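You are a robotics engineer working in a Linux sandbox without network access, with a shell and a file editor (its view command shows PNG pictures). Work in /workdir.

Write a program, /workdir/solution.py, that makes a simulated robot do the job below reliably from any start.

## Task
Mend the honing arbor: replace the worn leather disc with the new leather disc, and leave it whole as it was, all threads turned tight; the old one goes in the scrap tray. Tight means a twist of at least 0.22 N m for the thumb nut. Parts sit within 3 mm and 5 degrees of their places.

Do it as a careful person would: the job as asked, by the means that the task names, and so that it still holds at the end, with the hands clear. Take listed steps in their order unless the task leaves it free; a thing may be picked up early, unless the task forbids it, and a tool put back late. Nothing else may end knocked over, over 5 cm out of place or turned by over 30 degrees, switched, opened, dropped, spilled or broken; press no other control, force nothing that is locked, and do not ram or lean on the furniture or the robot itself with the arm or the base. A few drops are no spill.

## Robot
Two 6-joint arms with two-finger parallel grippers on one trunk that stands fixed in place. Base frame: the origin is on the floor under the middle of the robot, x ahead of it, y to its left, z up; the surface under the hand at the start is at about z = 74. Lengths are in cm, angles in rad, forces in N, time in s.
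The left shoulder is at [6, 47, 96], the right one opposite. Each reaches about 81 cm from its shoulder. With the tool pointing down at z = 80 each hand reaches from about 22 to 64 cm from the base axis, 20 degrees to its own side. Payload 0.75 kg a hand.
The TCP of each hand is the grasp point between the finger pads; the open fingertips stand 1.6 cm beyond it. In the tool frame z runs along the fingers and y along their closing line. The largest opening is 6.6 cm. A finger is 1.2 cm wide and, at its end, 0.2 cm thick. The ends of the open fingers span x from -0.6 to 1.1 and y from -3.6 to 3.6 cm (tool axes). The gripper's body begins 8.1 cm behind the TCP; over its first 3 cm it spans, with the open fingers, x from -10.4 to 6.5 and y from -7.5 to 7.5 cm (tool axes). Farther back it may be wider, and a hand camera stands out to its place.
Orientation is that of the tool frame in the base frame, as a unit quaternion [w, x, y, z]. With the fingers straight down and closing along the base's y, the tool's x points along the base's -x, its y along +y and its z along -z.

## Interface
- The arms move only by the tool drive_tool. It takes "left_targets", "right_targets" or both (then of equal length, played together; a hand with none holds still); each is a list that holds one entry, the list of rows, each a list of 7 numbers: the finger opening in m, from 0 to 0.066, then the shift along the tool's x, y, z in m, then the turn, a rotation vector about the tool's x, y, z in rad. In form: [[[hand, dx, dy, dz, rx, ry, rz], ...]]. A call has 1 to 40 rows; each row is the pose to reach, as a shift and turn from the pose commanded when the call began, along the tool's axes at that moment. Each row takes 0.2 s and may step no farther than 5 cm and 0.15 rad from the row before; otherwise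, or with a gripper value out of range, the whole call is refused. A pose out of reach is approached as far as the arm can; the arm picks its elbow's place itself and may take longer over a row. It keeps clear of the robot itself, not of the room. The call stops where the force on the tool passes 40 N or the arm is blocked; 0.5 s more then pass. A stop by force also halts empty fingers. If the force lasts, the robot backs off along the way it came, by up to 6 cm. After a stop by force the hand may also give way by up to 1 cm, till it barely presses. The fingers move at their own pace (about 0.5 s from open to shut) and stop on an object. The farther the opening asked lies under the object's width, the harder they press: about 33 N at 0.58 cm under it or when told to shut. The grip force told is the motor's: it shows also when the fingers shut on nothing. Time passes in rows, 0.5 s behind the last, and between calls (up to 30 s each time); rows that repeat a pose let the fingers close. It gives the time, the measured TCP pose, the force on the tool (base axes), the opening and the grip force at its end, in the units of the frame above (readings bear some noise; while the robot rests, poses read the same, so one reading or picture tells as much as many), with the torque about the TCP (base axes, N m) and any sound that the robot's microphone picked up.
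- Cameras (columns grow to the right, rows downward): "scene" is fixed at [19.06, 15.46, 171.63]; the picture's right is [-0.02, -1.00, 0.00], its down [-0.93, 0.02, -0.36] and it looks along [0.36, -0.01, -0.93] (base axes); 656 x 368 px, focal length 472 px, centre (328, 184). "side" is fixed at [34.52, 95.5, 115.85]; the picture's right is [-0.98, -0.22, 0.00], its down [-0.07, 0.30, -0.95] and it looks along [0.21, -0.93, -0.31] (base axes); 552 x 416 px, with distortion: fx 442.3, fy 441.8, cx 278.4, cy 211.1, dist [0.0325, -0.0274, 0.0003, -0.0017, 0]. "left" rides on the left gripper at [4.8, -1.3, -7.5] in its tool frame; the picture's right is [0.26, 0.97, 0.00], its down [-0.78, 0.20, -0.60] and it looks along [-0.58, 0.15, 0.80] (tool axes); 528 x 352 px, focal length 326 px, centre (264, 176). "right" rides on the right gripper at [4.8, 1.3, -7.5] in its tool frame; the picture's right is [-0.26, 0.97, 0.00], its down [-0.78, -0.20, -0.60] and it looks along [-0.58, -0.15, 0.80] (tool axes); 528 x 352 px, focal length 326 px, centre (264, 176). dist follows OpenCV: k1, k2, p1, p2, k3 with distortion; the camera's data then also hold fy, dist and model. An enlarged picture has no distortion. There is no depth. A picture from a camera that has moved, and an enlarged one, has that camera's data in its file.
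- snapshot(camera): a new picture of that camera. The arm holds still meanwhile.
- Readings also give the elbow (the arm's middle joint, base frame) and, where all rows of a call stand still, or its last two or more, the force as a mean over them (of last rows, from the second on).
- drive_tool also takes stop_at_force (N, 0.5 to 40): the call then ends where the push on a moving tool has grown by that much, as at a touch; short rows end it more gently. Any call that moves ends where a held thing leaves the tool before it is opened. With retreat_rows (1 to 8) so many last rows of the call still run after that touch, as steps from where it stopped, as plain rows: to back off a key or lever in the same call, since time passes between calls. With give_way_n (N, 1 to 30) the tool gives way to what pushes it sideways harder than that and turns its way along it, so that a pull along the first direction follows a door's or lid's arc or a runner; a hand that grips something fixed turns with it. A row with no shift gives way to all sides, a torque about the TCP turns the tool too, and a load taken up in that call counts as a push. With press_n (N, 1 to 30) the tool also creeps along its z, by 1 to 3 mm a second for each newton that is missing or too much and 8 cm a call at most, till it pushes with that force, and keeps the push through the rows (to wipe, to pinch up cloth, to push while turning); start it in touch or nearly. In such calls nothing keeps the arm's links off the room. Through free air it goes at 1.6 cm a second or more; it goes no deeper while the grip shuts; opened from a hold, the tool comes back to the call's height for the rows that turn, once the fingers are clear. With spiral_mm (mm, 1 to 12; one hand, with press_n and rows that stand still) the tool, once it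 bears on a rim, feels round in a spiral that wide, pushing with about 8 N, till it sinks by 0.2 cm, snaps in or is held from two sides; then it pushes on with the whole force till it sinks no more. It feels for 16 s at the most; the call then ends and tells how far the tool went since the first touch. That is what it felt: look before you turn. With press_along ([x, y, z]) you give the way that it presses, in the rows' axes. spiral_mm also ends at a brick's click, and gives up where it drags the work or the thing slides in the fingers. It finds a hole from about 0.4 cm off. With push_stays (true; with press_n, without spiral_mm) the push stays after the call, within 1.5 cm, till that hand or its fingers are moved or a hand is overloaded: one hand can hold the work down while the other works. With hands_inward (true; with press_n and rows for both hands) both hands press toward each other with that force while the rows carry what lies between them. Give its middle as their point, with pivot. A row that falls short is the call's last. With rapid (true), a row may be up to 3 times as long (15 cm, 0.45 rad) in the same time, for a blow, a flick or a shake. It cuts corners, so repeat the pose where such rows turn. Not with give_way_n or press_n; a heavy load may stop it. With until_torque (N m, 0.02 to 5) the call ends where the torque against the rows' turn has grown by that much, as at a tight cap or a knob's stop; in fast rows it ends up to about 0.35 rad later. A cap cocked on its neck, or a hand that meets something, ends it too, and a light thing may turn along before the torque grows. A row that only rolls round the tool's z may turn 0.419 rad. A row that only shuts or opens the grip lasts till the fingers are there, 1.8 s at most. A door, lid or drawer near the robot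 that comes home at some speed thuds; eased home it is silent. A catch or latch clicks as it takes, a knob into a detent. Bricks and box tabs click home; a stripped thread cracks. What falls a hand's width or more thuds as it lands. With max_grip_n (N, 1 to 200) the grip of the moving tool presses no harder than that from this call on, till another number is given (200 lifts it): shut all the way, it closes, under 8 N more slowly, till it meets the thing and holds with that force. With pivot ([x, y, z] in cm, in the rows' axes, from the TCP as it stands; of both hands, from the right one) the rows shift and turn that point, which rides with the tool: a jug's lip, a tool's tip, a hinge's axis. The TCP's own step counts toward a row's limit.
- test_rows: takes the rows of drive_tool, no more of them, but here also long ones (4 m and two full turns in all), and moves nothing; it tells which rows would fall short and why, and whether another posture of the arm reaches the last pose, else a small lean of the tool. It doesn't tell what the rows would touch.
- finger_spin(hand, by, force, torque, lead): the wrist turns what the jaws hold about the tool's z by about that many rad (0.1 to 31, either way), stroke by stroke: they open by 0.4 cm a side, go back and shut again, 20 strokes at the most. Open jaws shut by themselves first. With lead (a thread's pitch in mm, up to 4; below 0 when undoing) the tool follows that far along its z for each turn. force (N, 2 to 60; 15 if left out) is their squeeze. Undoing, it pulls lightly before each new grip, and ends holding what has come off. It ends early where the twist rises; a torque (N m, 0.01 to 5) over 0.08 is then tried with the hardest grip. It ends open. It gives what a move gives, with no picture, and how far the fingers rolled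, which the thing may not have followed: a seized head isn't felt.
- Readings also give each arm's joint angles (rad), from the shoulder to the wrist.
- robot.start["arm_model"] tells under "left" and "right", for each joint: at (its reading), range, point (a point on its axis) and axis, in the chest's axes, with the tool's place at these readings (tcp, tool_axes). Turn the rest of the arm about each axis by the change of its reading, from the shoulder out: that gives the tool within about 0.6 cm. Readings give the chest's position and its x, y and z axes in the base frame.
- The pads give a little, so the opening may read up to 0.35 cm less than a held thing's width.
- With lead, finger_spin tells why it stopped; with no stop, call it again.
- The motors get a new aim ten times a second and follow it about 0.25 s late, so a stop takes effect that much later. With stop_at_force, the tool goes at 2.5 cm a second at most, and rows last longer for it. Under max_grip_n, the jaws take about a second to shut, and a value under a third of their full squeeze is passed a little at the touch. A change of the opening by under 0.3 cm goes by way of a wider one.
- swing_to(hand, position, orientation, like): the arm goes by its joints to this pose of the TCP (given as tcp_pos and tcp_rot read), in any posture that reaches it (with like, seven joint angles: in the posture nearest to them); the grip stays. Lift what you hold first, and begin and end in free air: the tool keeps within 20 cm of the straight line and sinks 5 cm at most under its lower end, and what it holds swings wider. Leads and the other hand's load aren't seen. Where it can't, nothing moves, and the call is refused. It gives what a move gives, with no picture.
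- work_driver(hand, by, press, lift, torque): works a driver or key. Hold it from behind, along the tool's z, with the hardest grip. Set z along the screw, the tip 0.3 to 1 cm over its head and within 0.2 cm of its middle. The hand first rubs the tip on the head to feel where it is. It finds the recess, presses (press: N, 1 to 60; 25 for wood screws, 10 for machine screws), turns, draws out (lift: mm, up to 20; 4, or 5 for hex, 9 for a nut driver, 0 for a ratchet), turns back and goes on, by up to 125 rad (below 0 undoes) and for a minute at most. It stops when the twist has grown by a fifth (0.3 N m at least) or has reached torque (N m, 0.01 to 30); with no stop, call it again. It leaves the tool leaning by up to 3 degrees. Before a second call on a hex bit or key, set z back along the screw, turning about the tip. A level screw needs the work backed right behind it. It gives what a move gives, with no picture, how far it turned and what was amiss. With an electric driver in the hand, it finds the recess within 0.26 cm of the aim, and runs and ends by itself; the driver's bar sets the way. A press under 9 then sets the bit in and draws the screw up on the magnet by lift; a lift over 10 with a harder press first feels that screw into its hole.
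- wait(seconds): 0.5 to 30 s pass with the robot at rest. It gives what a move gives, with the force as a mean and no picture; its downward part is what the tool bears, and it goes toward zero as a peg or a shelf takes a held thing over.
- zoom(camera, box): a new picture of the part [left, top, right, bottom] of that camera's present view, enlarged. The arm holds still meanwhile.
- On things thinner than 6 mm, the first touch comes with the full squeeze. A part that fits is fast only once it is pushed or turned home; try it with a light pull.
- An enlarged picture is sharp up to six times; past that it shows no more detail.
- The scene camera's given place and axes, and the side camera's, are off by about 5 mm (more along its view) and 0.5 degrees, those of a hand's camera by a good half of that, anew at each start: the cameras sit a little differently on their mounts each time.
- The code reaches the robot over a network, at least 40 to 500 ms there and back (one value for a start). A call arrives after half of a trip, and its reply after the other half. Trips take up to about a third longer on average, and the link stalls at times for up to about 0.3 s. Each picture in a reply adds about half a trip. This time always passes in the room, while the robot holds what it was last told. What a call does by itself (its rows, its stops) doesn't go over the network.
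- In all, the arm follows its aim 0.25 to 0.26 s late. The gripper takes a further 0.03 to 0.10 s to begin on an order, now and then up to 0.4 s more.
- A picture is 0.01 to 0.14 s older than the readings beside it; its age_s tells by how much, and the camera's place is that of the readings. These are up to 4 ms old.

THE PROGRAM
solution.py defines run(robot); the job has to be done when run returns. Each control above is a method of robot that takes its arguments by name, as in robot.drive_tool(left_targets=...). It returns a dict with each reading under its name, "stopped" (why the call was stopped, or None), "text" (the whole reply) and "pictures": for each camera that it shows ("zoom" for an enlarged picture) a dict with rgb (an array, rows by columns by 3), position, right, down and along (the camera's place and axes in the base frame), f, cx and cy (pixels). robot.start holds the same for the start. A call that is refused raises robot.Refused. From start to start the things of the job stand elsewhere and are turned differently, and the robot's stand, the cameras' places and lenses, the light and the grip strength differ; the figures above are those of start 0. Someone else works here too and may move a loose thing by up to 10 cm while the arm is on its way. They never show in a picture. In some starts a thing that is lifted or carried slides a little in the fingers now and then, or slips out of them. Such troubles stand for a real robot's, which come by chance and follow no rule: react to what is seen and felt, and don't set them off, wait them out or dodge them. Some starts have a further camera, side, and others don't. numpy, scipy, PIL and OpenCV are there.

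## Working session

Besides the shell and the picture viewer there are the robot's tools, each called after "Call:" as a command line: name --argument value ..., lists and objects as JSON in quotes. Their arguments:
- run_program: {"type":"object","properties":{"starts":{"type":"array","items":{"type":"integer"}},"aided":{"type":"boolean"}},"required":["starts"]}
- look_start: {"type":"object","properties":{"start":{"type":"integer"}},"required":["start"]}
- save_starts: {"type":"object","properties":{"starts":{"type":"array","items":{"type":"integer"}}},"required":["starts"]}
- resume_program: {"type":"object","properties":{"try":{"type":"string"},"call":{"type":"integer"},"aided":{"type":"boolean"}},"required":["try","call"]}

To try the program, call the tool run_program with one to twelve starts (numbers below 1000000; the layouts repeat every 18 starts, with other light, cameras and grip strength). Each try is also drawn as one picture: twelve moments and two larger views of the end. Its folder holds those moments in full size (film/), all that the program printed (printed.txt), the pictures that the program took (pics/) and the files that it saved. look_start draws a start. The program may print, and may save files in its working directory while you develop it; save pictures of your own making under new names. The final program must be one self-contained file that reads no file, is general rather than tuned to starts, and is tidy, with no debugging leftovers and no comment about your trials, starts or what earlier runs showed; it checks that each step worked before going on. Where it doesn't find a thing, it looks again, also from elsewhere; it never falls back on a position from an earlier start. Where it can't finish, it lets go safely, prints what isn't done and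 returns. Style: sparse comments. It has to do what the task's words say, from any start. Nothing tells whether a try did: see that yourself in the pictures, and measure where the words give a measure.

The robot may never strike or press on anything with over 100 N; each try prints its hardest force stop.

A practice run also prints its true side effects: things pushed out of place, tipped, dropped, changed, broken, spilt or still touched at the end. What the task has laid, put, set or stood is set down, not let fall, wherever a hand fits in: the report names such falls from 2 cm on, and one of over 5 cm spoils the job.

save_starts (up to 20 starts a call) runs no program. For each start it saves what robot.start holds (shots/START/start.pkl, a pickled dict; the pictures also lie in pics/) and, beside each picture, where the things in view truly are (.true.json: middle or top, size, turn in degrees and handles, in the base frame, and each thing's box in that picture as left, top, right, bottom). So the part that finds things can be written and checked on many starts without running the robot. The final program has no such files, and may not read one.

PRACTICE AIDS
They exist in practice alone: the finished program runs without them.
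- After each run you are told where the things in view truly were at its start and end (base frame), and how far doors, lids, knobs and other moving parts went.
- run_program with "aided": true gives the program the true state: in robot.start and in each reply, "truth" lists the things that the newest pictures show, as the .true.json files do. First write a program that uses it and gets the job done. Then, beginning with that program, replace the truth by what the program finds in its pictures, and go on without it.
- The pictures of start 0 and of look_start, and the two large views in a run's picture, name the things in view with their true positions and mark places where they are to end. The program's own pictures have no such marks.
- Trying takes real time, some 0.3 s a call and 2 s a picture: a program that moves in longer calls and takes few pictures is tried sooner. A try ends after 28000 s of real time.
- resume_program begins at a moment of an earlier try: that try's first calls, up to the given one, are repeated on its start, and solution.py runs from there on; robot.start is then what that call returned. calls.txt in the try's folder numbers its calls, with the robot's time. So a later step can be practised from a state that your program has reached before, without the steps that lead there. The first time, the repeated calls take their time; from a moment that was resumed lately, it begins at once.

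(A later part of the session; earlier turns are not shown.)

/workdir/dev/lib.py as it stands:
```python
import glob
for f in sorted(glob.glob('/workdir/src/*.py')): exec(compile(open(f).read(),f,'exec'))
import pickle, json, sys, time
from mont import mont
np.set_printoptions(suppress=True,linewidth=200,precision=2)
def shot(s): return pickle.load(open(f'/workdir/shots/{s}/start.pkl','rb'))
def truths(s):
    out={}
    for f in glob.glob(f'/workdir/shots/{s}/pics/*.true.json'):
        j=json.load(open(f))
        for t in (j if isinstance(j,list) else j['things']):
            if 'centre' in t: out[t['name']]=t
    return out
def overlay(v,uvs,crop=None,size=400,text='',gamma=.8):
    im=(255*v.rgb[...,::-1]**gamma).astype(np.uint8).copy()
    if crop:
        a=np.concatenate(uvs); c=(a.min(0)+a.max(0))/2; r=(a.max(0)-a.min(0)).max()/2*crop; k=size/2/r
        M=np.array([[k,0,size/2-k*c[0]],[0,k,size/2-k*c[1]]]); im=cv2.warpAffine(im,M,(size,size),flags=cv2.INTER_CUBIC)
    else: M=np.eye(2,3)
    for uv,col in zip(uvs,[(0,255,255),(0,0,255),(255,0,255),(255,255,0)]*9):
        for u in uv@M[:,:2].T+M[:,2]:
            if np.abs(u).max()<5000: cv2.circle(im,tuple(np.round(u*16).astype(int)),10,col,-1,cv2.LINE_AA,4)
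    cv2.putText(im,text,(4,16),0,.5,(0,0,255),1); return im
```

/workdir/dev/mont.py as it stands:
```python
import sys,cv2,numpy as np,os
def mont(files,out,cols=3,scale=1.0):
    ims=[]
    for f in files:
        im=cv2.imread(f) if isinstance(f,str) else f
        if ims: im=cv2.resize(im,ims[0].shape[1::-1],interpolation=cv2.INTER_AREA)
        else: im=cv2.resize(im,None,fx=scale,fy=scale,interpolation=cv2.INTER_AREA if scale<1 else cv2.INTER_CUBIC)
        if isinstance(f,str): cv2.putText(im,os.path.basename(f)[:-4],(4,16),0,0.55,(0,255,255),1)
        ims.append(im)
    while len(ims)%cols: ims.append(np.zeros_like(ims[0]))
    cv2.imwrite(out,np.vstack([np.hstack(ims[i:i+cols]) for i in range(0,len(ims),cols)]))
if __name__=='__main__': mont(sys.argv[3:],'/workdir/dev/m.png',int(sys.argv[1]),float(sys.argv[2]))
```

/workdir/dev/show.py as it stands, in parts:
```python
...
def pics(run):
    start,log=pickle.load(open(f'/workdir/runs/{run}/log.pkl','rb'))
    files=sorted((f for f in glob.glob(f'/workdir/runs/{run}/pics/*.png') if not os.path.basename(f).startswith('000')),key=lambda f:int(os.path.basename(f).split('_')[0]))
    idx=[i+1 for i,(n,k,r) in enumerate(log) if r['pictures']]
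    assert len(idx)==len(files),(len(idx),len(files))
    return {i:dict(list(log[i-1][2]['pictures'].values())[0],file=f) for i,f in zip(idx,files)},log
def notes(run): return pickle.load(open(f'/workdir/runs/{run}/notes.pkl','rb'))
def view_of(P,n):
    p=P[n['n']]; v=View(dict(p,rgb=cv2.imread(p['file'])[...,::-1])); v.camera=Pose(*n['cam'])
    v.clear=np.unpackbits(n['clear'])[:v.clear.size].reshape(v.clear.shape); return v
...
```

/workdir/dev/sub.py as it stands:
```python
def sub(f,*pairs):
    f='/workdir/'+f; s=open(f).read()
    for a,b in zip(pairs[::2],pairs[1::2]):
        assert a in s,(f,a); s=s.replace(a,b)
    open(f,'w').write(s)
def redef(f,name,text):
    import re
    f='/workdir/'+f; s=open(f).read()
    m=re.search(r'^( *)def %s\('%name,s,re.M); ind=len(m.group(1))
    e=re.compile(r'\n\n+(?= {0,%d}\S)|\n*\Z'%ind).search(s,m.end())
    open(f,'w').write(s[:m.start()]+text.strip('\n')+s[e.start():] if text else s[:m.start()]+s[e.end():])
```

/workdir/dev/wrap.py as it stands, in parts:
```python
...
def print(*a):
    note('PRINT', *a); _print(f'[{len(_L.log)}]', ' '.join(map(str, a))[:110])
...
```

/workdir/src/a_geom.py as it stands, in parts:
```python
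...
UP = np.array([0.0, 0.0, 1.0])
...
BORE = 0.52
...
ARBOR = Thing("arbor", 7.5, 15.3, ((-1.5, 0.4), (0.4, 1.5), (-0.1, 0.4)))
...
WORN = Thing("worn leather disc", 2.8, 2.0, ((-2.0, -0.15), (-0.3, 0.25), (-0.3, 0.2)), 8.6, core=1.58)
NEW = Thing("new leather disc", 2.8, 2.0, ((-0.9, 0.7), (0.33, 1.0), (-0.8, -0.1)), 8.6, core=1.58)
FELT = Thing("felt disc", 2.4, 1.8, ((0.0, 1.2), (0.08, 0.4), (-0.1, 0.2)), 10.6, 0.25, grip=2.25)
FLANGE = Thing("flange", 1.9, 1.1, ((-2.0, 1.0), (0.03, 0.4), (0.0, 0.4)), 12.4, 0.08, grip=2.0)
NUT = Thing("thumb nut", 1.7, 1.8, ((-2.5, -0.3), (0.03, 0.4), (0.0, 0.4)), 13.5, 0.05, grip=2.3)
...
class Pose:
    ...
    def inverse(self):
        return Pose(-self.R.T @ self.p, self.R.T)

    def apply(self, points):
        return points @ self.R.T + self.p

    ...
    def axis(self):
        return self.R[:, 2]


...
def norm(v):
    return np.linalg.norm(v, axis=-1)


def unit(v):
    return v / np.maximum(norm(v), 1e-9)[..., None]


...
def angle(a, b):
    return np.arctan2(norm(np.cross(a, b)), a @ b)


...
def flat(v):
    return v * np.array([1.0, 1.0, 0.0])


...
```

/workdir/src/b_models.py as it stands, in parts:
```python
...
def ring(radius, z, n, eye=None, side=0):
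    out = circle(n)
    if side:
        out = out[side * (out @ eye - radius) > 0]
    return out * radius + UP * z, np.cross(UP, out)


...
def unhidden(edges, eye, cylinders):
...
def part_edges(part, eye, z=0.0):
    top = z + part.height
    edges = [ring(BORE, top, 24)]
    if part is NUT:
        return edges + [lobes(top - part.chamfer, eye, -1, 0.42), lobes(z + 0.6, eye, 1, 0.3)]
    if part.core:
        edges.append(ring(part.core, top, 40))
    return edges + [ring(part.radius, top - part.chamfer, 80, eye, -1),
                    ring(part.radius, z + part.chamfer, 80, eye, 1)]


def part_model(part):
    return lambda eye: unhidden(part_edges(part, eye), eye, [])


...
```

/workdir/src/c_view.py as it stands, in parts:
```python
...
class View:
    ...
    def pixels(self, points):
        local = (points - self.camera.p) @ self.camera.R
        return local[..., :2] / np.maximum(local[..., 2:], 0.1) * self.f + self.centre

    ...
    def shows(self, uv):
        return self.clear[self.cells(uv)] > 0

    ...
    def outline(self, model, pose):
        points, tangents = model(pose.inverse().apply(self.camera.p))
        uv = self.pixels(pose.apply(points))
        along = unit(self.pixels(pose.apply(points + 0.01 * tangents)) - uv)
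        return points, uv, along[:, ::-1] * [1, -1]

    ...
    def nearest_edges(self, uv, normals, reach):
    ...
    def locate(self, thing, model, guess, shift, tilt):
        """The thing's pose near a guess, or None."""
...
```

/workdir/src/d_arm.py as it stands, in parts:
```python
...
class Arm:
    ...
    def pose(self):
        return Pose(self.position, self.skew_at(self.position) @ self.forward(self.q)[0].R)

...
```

```bash
cd /workdir && grep -h -e "locate flange" runs/012_start0/notes.txt runs/012_start1/notes.txt | cut -c1-150 | sed 's/mid \[[^]]*\]//' ; cd dev; python3 show.py 012_start0,012_start1 133 160 flange 1.8
```

```text
[58 129s] locate flange [48.35 21.58 86.35] tilt [0.5 -1. ] s 0.89  | true [48.3, 21.4, 86.9] y-91 t0
[64 138s] locate flange [48.41 21.6 90.09] tilt [0.4 -0.7] s 0.96  | true [48.3, 21.4, 90.8] y-92 t0
[66 142s] locate flange [36.41 12.49 79. ] tilt [-0.1 0.1] s 0.84  | true [36.2, 12.2, 79.7] y-109 t1
[70 149s] locate flange [36.57 12.43 73.78] tilt [-0.7 -0.5] s 0.92  | true [36.5, 12.2, 74.5] y-109 t0
[135 273s] locate flange [36.87 12.21 73.39] tilt [8.2 -5.7] s 0.79  | true [36.5, 12.2, 74.5] y-109 t0
[137 278s] locate flange [36.98 12.56 73.38] tilt [-11.3 -3.3] s 0.87  | true [36.5, 12.2, 74.5] y-109 t0
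[139 283s] locate flange [36.78 12.33 73.85] tilt [-0.3 0.1] s 0.87  | true [36.5, 12.2, 74.5] y-109 t0
[141 286s] locate flange [36.79 12.23 73.4 ] tilt [8.2 -6.3] s 0.78  | true [36.5, 12.2, 74.5] y-109 t0
[144 288s] locate flange [36.85 12.21 73.39] tilt [8.3 -6.4] s 0.78  | true [36.5, 12.2, 74.5] y-109 t0
[146 293s] locate flange [36.54 12.27 73.43] tilt [0.5 4. ] s 0.88  | true [36.5, 12.2, 74.5] y-109 t0
[148 299s] locate flange [36.89 12.4 73.4 ] tilt [-2.9 -0.9] s 0.88  | true [36.5, 12.2, 74.5] y-109 t0
[150 302s] locate flange [36.75 12.42 73.72] tilt [-1.1 -0.8] s 0.85  | true [36.5, 12.2, 74.5] y-109 t0
[153 306s] locate flange [36.91 12.43 76.46] tilt [-2.4 -0.3] s 0.67  | true [36.5, 12.2, 77.4] y-109 t0
[153 306s] locate flange [36.71 12.44 76.71] tilt [0.1 -0.3] s 0.95  | true [36.5, 12.2, 77.4] y-109 t0
[155 310s] locate flange [44.09 14.86 91.86] tilt [-0.3 -0.5] s 0.96  | true [43.9, 14.6, 92.5] y-121 t0
[162 321s] locate flange [48.33 21.49 89.5 ] tilt [-0.7 -0. ] s 0.93  | true [48.2, 21.3, 90.2] y-121 t1
[167 330s] locate flange [48.37 21.59 86.37] tilt [0.4 -0.6] s 0.89  | true [48.3, 21.4, 86.9] y-120 t0
[57 128s] locate flange [44.27 12.76 86.4 ] tilt [-0.3 -0.6] s 0.93  | true [43.4, 12.3, 86.9] y-61 t0
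[63 139s] locate flange [43.9 13.02 89.93] tilt [0.1 -1.4] s 1.00  | true [43.3, 12.4, 90.5] y-62 t1
[65 143s] locate flange [28.96 13.98 78.96] tilt [0.2 0.1] s 0.94  | true [28.3, 13.2, 79.6] y-73 t1
[69 150s] locate flange [28.85 13.86 73.92] tilt [0.8 -0. ] s 0.97  | true [28.5, 13.1, 74.5] y-72 t0
[142 290s] locate flange [29.08 13.63 73.53] tilt [-1.7 2.2] s 0.88  | true [28.5, 13.1, 74.5] y-72 t0
[144 294s] locate flange [29.17 13.81 73.86] tilt [0.2 0.6] s 0.90  | true [28.5, 13.1, 74.5] y-72 t0
[147 298s] locate flange [29.07 13.55 76.46] tilt [-1.3 0.3] s 0.59  | true [28.2, 12.9, 77.4] y-71 t1
[147 298s] locate flange [29.1 13.57 76.57] tilt [7.8 -6. ] s 0.73  | true [28.2, 12.9, 77.4] y-71 t1
[149 301s] locate flange [28.99 12.59 78.78] tilt [0.5 -0.3] s 0.74  | true [28.0, 12.1, 79.6] y-73 t9
[149 301s] locate flange [28.8 12.73 78.92] tilt [-6.6 6.3] s 0.96  | true [28.0, 12.1, 79.6] y-73 t9
[153 309s] locate flange [28.95 12.54 73.95] tilt [0.4 -0.2] s 0.96  | true [28.4, 11.8, 74.5] y-72 t0
[155 311s] locate flange [29.11 12.29 73.46] tilt [-1.5 3.1] s 0.83  | true [28.4, 11.8, 74.5] y-72 t0
[157 314s] locate flange [29.16 12.48 73.85] tilt [0.1 1.3] s 0.88  | true [28.4, 11.8, 74.5] y-72 t0
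[160 318s] locate flange [29.17 12.22 76.36] tilt [0.5 -1.9] s 0.55  | true [28.3, 11.7, 77.3] y-72 t0
[160 318s] locate flange [29.17 12.26 76.47] tilt [5.7 -5.4] s 0.69  | true [28.3, 11.7, 77.3] y-72 t0
[162 322s] locate flange [38.49 6.9 91.67] tilt [6.8 -3.8] s 0.69  | true [37.5, 6.3, 92.6] y-60 t1
[162 322s] locate flange [38.42 6.98 91.84] tilt [9.6 -4.5] s 0.72  | true [37.5, 6.3, 92.6] y-60 t1
[172 340s] locate flange [43.85 12.76 89.52] tilt [0.3 0.5] s 0.71  | true [43.0, 12.3, 90.3] y-60 t11
[172 340s] locate flange [43.64 12.85 89.63] tilt [-8.1 5.6] s 0.99  | true [43.0, 12.3, 90.3] y-60 t11
[178 348s] locate flange [43.91 12.85 89.48] tilt [-1.6 -0.9] s 1.00  | true [43.3, 12.2, 90.0] y-59 t2
[184 359s] locate flange [44.2 12.68 86.58] tilt [-0. 0.] s 0.92  | true [43.4, 12.3, 86.9] y-58 t0
19
```

View /workdir/dev/m.png

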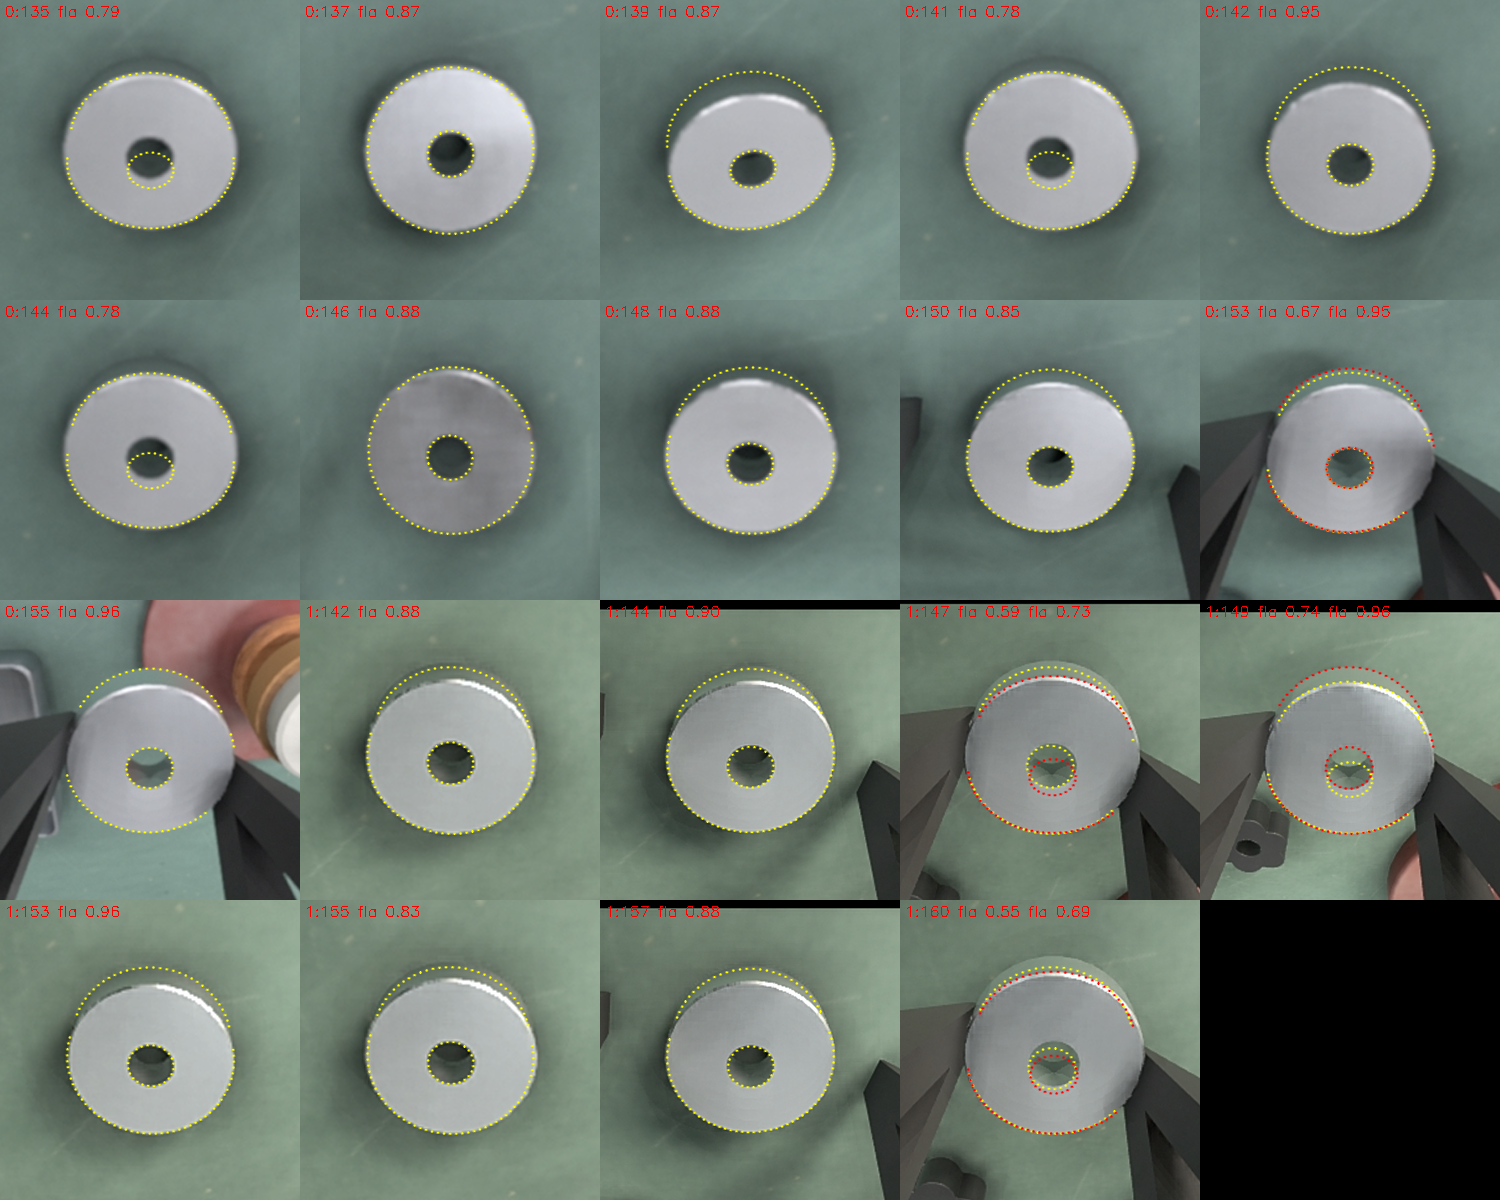

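```bash
cd /workdir/dev && cat > ev.py <<'E'
from show import *
import lib
NM={'arbor':'arbor foot','new leather disc':'leather disc'}
def cases(runs,name,limit=99):
    for run in runs:
        P,log=pics(run); done=set()
        for n in notes(run):
            if n['thing']==name and n['kind']=='locate' and n['n'] not in done and len(done)<limit:
                t=[t for t in log[n['n']-1][2].get('truth',[]) if t['name']==NM.get(name,name) and 'centre' in t]
                if t: done.add(n['n']); yield run,n,view_of(P,n),t[0]
def radial(v,pose,rings):
    "mean offset (cm, outward +) of picture edges from each model piece"
    out=[]
    eye=pose.inverse().apply(v.camera.p)
    for pts,tg in rings(eye):
        _,uv,nr=v.outline(lambda e:(pts,tg),pose); s=v.shows(uv)
        if s.sum()<4: out.append(np.nan); continue
        g,c=v.nearest_edges(uv[s],nr[s],4)
        o=v.pixels(pose.apply(pts[s]+0.01*unit(flat(pts[s]))))-uv[s]
        d=np.sum((g-uv[s])*nr[s],1)/np.sum(o*nr[s],1)*0.01
        out.append(np.median(d[c>0.3]) if (c>0.3).sum()>3 else np.nan)
    return np.array(out)
E
cat > t22.py <<'E'
from ev import *
runs=['012_start0','012_start1','012_start2','012_start9']
C=list(cases(runs,'flange'))
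def A(eye): return unhidden([ring(BORE,1.1,24),ring(1.9,1.02,80)],eye,[])
def B(eye): return unhidden([ring(BORE,1.1,24),ring(1.9,1.02,80),ring(1.9,0.08,40,eye,1)],eye,[])
for run,n,v,t in C:
    o=f"{run[9:]}:{n['n']} d{norm(v.camera.p-n['p']):.0f} t{t['tilt']}"
    for m in (A,B):
        g=n['guess']; r=v.locate(FLANGE,m,Pose(*g[:2]),g[2] if np.ndim(g[2]) else max(g[2],.7),g[3] if np.ndim(g[2]) else .25)
        o+=' | '+(f"{np.round(r.apply(UP*.55)-t['centre'],2)} {np.degrees(angle(r.axis,UP)):.0f} {r.score:.2f}" if r else 'None')
    print(o)
E
python3 t22.py
```

```text
0:58 d18 t0 | [0.06 0.17 0.  ] 1 0.82 | [0.06 0.17 0.  ] 1 0.78
0:64 d11 t0 | [ 0.15  0.19 -0.21] 1 0.99 | [ 0.11  0.19 -0.15] 1 0.97
0:66 d11 t1 | [ 0.25  0.27 -0.23] 1 1.00 | [ 0.22  0.29 -0.17] 0 0.93
0:70 d16 t0 | [ 0.1   0.19 -0.25] 1 1.00 | [ 0.08  0.2  -0.22] 1 0.97
0:135 d17 t0 | [ 0.11  0.18 -0.21] 1 1.00 | [ 0.11  0.18 -0.21] 1 0.95
0:137 d16 t0 | [ 0.18  0.29 -0.2 ] 1 1.00 | [ 0.18  0.29 -0.2 ] 1 0.92
0:139 d16 t0 | [ 0.3   0.13 -0.13] 1 1.00 | [ 0.31  0.12 -0.14] 1 0.94
0:141 d17 t0 | [ 0.07  0.18 -0.25] 1 1.00 | [ 0.05  0.2  -0.21] 0 0.97
0:144 d16 t0 | [ 0.1   0.18 -0.24] 1 1.00 | [ 0.09  0.19 -0.22] 1 0.97
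0:146 d16 t0 | [ 0.04  0.27 -0.16] 1 1.00 | [ 0.04  0.29 -0.13] 0 0.97
0:148 d16 t0 | [ 0.15  0.21 -0.22] 1 1.00 | [ 0.14  0.22 -0.21] 1 0.89
0:150 d10 t0 | [ 0.21  0.21 -0.2 ] 1 0.97 | [ 0.21  0.21 -0.19] 1 0.88
0:153 d11 t0 | [ 0.25  0.24 -0.2 ] 0 1.00 | [ 0.23  0.24 -0.17] 0 0.99
0:155 d10 t0 | [ 0.24  0.25 -0.16] 1 1.00 | [ 0.21  0.26 -0.11] 1 0.99
0:162 d10 t1 | [ 0.16  0.19 -0.19] 1 1.00 | [ 0.14  0.2  -0.17] 0 0.98
0:167 d18 t0 | [ 0.12  0.22 -0.02] 1 0.85 | [ 0.12  0.21 -0.04] 1 0.77
1:57 d18 t0 | [0.87 0.5  0.06] 0 0.85 | [0.88 0.49 0.03] 1 0.83
1:63 d11 t1 | [ 0.63  0.61 -0.04] 1 1.00 | [0.6  0.61 0.01] 2 0.99
1:65 d11 t1 | [ 0.66  0.79 -0.07] 1 1.00 | [ 0.66  0.79 -0.07] 1 0.97
1:69 d16 t0 | [ 0.42  0.71 -0.15] 2 0.93 | [ 0.41  0.72 -0.12] 2 0.93
1:142 d17 t0 | [ 0.46  0.68 -0.14] 2 0.98 | [ 0.45  0.69 -0.11] 2 0.96
1:144 d10 t0 | [ 0.63  0.76 -0.01] 1 0.98 | [ 0.63  0.76 -0.  ] 1 0.93
1:147 d10 t1 | [ 0.74  0.81 -0.11] 1 1.00 | [ 0.72  0.82 -0.07] 2 1.00
1:149 d10 t9 | [ 0.74  0.7  -0.13] 8 1.00 | [ 0.72  0.7  -0.11] 8 0.97
1:153 d16 t0 | [ 0.61  0.69 -0.12] 1 0.96 | [ 0.6   0.69 -0.1 ] 1 0.92
1:155 d16 t0 | [ 0.55  0.71 -0.07] 1 0.96 | [ 0.54  0.72 -0.05] 1 0.94
1:157 d10 t0 | [ 0.72  0.73 -0.02] 1 0.95 | [ 0.72  0.74 -0.01] 1 0.92
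1:160 d11 t0 | [ 0.69  0.74 -0.03] 1 1.00 | [0.66 0.75 0.02] 2 1.00
1:162 d11 t1 | [ 0.75  0.74 -0.09] 1 1.00 | [ 0.74  0.75 -0.07] 2 1.00
1:172 d10 t11 | [ 0.56  0.61 -0.12] 9 1.00 | [ 0.55  0.6  -0.12] 9 1.00
1:178 d10 t2 | [0.6  0.64 0.04] 1 1.00 | [0.6  0.64 0.05] 1 1.00
1:184 d18 t0 | [0.83 0.41 0.17] 0 0.81 | [0.83 0.45 0.14] 1 0.80
2:59 d18 t0 | [-0.3  -0.35  0.18] 1 0.81 | [-0.28 -0.33  0.13] 1 0.82
2:65 d11 t0 | [-0.04 -0.36  0.02] 1 1.00 | [-0.06 -0.36  0.05] 2 1.00
2:67 d11 t1 | [ 0.1  -0.26 -0.12] 0 0.98 | [ 0.05 -0.27 -0.04] 1 0.92
2:71 d16 t0 | [ 0.13 -0.21 -0.12] 0 1.00 | [ 0.12 -0.21 -0.1 ] 0 0.96
9:71 d17 t0 | [-0.49  0.17  0.56] 0 0.88 | [-0.49  0.16  0.55] 1 0.83
9:77 d10 t0 | [-0.11 -0.05  0.42] 1 1.00 | [-0.13 -0.04  0.45] 1 1.00
9:79 d10 t2 | [-0.15 -0.24  0.41] 2 1.00 | [-0.17 -0.22  0.46] 3 1.00
9:83 d16 t0 | [ 0.14 -0.07  0.42] 1 1.00 | [ 0.14 -0.06  0.43] 1 0.94
```

```bash
cd /workdir/dev && cat > e32.py <<'E'
from sub import *
sub('src/b_models.py','''    if part.core:
''','''    if part is FLANGE:
        return edges + [ring(part.radius - 0.02, top - part.chamfer, 80)]
    if part.core:
''')
E
python3 e32.py; cat > t23.py <<'E'
from ev import *
runs=sys.argv[1:]
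for run in runs:
  print(run)
  for part in (ARBOR,NUT,FLANGE,FELT,WORN,NEW):
    o=[]
    for _,n,v,t in cases([run],part.name,40):
        if part is ARBOR:
            if n['ok'] and n['guess'][2]==0.7: ax=t['centre']; o.append(np.r_[Pose(n['p'],n['R']).apply(UP*14.9)-UP*7.4-t['centre'],np.degrees(n['R'][:2,2])])
        elif n['ok'] and norm(v.camera.p-n['p'])<12.5 and norm((np.array(t['centre'])-ax)[:2])<1 and t['tilt']<4:
            r=v.locate(part,part_model(part),Pose(n['p'],n['R']),.5,.1)
            o.append(np.r_[r.apply(UP*part.height/2)-t['centre'],np.degrees(r.axis[:2]),r.score,10*radial(v,r,lambda e:part_edges(part,e))])
    if o: print('  ',part.name[:6],len(o),np.nanmean(o,0))
E
python3 t23.py 012_start0 012_start1 012_start2 012_start9
```

```text
012_start0
   arbor 5 [ 0.02  0.25 -0.08  0.33 -0.12]
   thumb  1 [-0.01  0.16  0.09 -0.2  -0.38  0.93 -0.09 -0.02  0.02]
   flange 2 [ 0.1   0.2  -0.11 -0.29 -0.4   0.99  0.    0.  ]
   felt d 2 [ 0.07  0.17 -0.1   0.18 -0.28  0.99 -0.06 -0.01  0.02]
   worn l 1 [ 0.14  0.17 -0.17  0.88  0.1   0.97  0.02  0.3  -0.02 -0.  ]
   new le 1 [ 0.09  0.23 -0.2  -0.09  0.07  1.    0.01  0.11 -0.04 -0.05]
012_start1
   arbor 4 [ 0.48  0.63 -0.03  0.18 -0.13]
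   thumb  30 [ 0.39  0.72  0.32 -0.2   0.52  0.98 -0.03 -0.01 -0.02]
   flange 2 [ 0.58  0.64  0.07 -0.23 -0.81  1.    0.09 -0.  ]
   felt d 2 [ 0.51  0.61 -0.03  0.11 -0.4   0.97  0.06 -0.03  0.01]
   worn l 1 [ 0.55  0.65 -0.08  0.34 -0.87  0.99  0.1   0.09 -0.05  0.  ]
   new le 1 [ 0.58  0.57 -0.07 -0.15  0.25  1.    0.1   0.04 -0.02 -0.02]
012_start2
   arbor 4 [-0.18 -0.26  0.09  0.14 -0.07]
   thumb  1 [-0.28 -0.32  0.37 -1.87  2.56  0.97  0.01 -0.05 -0.  ]
   flange 1 [-0.07 -0.35  0.08  0.44 -0.62  1.    0.09 -0.  ]
   felt d 1 [-0.11 -0.32  0.13  0.04 -0.43  1.    0.07 -0.04 -0.  ]
   worn l 1 [-0.08 -0.28  0.06  0.59  0.09  1.    0.09  0.13 -0.04 -0.02]
012_start9
   arbor 4 [-0.17 -0.    0.43  0.11 -0.19]
   flange 1 [-0.14 -0.03  0.48  0.31 -0.22  1.    0.06 -0.  ]
   felt d 1 [-0.12 -0.01  0.41 -0.74  0.36  0.99  0.05 -0.   -0.01]
   worn l 4 [-0.14 -0.07  0.38 -0.45  0.16  1.    0.11  0.14 -0.06 -0.02]
```

```bash
cd /workdir && grep -v -e search runs/012_start9/notes.txt | sed 's/mid \[[^]]*\]//; s/lags.*//' | cut -c1-140 | awk -F'[][ ]' '$2>=17 && $2<=78'
```

```text
[17 32s] move l [42. -0.9 93.8] err [-0.04 -0.09 -0.17] lean 6
[18 32s] locate arbor [46.79 4.84 74.5 ] tilt [0.2 -0.3] s 0.89  | true [47.4, 4.5, 81.5] y-60 t0
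[18 32s] locate thumb nut [46.78 4.75 88.09] tilt [-1. -0.7] s 0.75  | true [47.4, 4.5, 88.4] y-60 t0
[18 32s] locate thumb nut [46.74 4.73 88.14] tilt [-1.2 -0.6] s 0.89  | true [47.4, 4.5, 88.4] y-60 t0
[18 32s] locate thumb nut None | true [47.4, 4.5, 88.4] y-60 t0
[19 35s] move l [46.5 5.1 93.2] err [-0.09 0. -0.65] lean 2
[20 35s] locate arbor [47.17 4.64 74.45] tilt [0.2 -0.2] s 0.90  | true [47.4, 4.5, 81.5] y-60 t0
[21 37s] move l [47.2 4.6 90.2] err [-0.11 0.16 -0.4 ] lean 2
[22 39s] nudge [-6.5 1.7 -7.1] got [1.4 -3. -25.1 -0.2 -6.5] 
[23 41s] nudge [9.2 -2.1 18.8] got [-0.2 16.5 -3.6 -0.1 21.9] 
[24 42s] nudge [-5.4 0. 0. ] got [-0.1 -0.8 -3.2 -1.4 3.5] 
[25 44s] nudge [-3. 0. 0.] got [-0.2 1.2 13.6 -0.1 -13.2] 
[26 45s] nudge [-11. 0. 0.] got [0.1 -10.8 9.3 0. -3.8] 
[27 47s] nudge [-5.3 0. 0. ] got [-0.5 -1.9 0.4 -0.2 -1.6] 
[28 48s] nudge [-3.5 0. 0. ] got [0.8 -14.9 11.7 -1.7 -5.4] 
[29 50s] nudge [5.1 0. 0. ] got [-0.3 -0.5 -5.8 -0.1 10.3] 
[29 50s] trim [-0.07 0.15 0.51]
[30 51s] grip 0.000 3.370
[33 59s] nudge [4.5 1.3 11.7] got [0.5 0.4 18. 0.2 -0.2] 
[34 61s] nudge [-5.3 0. 0. ] got [0. -2.4 -11.6 0. 2.2] 
[34 61s] trim [0.07 -0.08 0.19]
[35 62s] grip 0.000 3.310
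[38 72s] nudge [4.8 1.7 6.3] got [-0.3 0. -4.6 1.9 9.5] 
[39 73s] nudge [7.2 0. 0. ] got [0.4 22. -3.4 -1.8 -1.2] 
[40 75s] nudge [-12.8 0. 0. ] got [0.3 0.6 -3.6 -0.9 2.4] 
[41 76s] nudge [-11.6 0. 0. ] got [0.1 -12.7 25. 3. -15.8] 
[42 78s] nudge [-12. 0. 0.] got [-0.1 -18.9 1.2 -2.1 1.4] 
[43 80s] nudge [6.1 0. 0. ] got [-0.1 12.5 -10.8 -0. 8.7] 
[43 80s] trim [-0.01 0.04 -0.05]
[44 81s] grip 0.000 3.300
[46 89s] trim [0.03 0.02 -0.21]
[47 90s] grip 0.000 3.310
[49 98s] trim [-0.05 0. -0.21]
[50 99s] grip 0.000 3.270
[52 107s] trim [-0.03 -0.05 -0.06]
[53 108s] grip 0.000 3.290
[55 116s] trim [-0.06 -0.03 -0.09]
[56 118s] grip 0.000 3.290
[58 126s] trim [-0.06 -0.06 0.15]
[59 128s] grip 0.000 3.290
[61 132s] nudge [-17. -0. -0.] got [-2.4 -1.5 -18. -3.5 8.6] 
[62 134s] move l [47.1 4.6 93.7] err [0. 0.03 -0.78] lean 4
[63 134s] locate thumb nut [47.13 4.55 90.29] tilt [-2.6 2.4] s 0.91  | true [47.4, 4.5, 90.5] y103 t4
[63 134s] == park left
[64 138s] move l [33.6 -1.1 81.7] err [-0.03 -0.14 0.16] lean 0
[65 138s] locate thumb nut [33.44 -1.14 79.21] tilt [0. 0.3] s 0.99  | true [33.8, -1.0, 79.3] y86 t1
[65 138s] == set_down left
[66 141s] move l [33.6 -1.1 76.1] err [0.17 -0.28 1.29] lean 1
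[67 142s] grip 6.600 6.580
[68 145s] move l [32.5 0.8 82.1] err [-0.03 0.05 -0. ] lean 1
[69 145s] locate thumb nut [33.8 -1.05 74.95] tilt [-0.7 0.3] s 0.99  | true [34.0, -1.2, 74.9] y86 t0
[69 145s] == take_off flange
[70 148s] move l [41.7 -1.2 93.9] err [0.06 -0.02 0.02] lean 7
[71 148s] locate arbor [46.43 4.73 74.52] tilt [0.2 -0.3] s 0.92  | true [47.0, 4.5, 81.5] y-63 t0
[71 148s] locate flange [46.48 4.67 86.92] tilt [0.2 -0.9] s 0.85  | true [47.0, 4.5, 86.9] y-63 t0
[72 150s] move l [46.5 4.8 93.2] err [-0.16 -0.09 0.11] lean 4
[73 150s] locate arbor [46.86 4.51 74.39] tilt [0.1 -0.1] s 0.93  | true [47.0, 4.5, 81.5] y-63 t0
[74 153s] move l [47. 4.4 88.8] err [-0.03 0.08 0.05] lean 4
[74 153s] trim [-0.03 0.08 0.05]
[75 155s] grip 0.000 3.590
[76 157s] move l [46.9 4.4 92.8] err [-0.14 0.08 0.16] lean 4
[77 157s] locate flange [46.78 4.45 90.98] tilt [-0.1 0. ] s 1.00  | true [46.9, 4.5, 91.1] y-63 t0
[77 157s] == park left
[78 161s] move l [32. 6.6 81. ] err [-0.05 -0.12 0.16] lean 4
```

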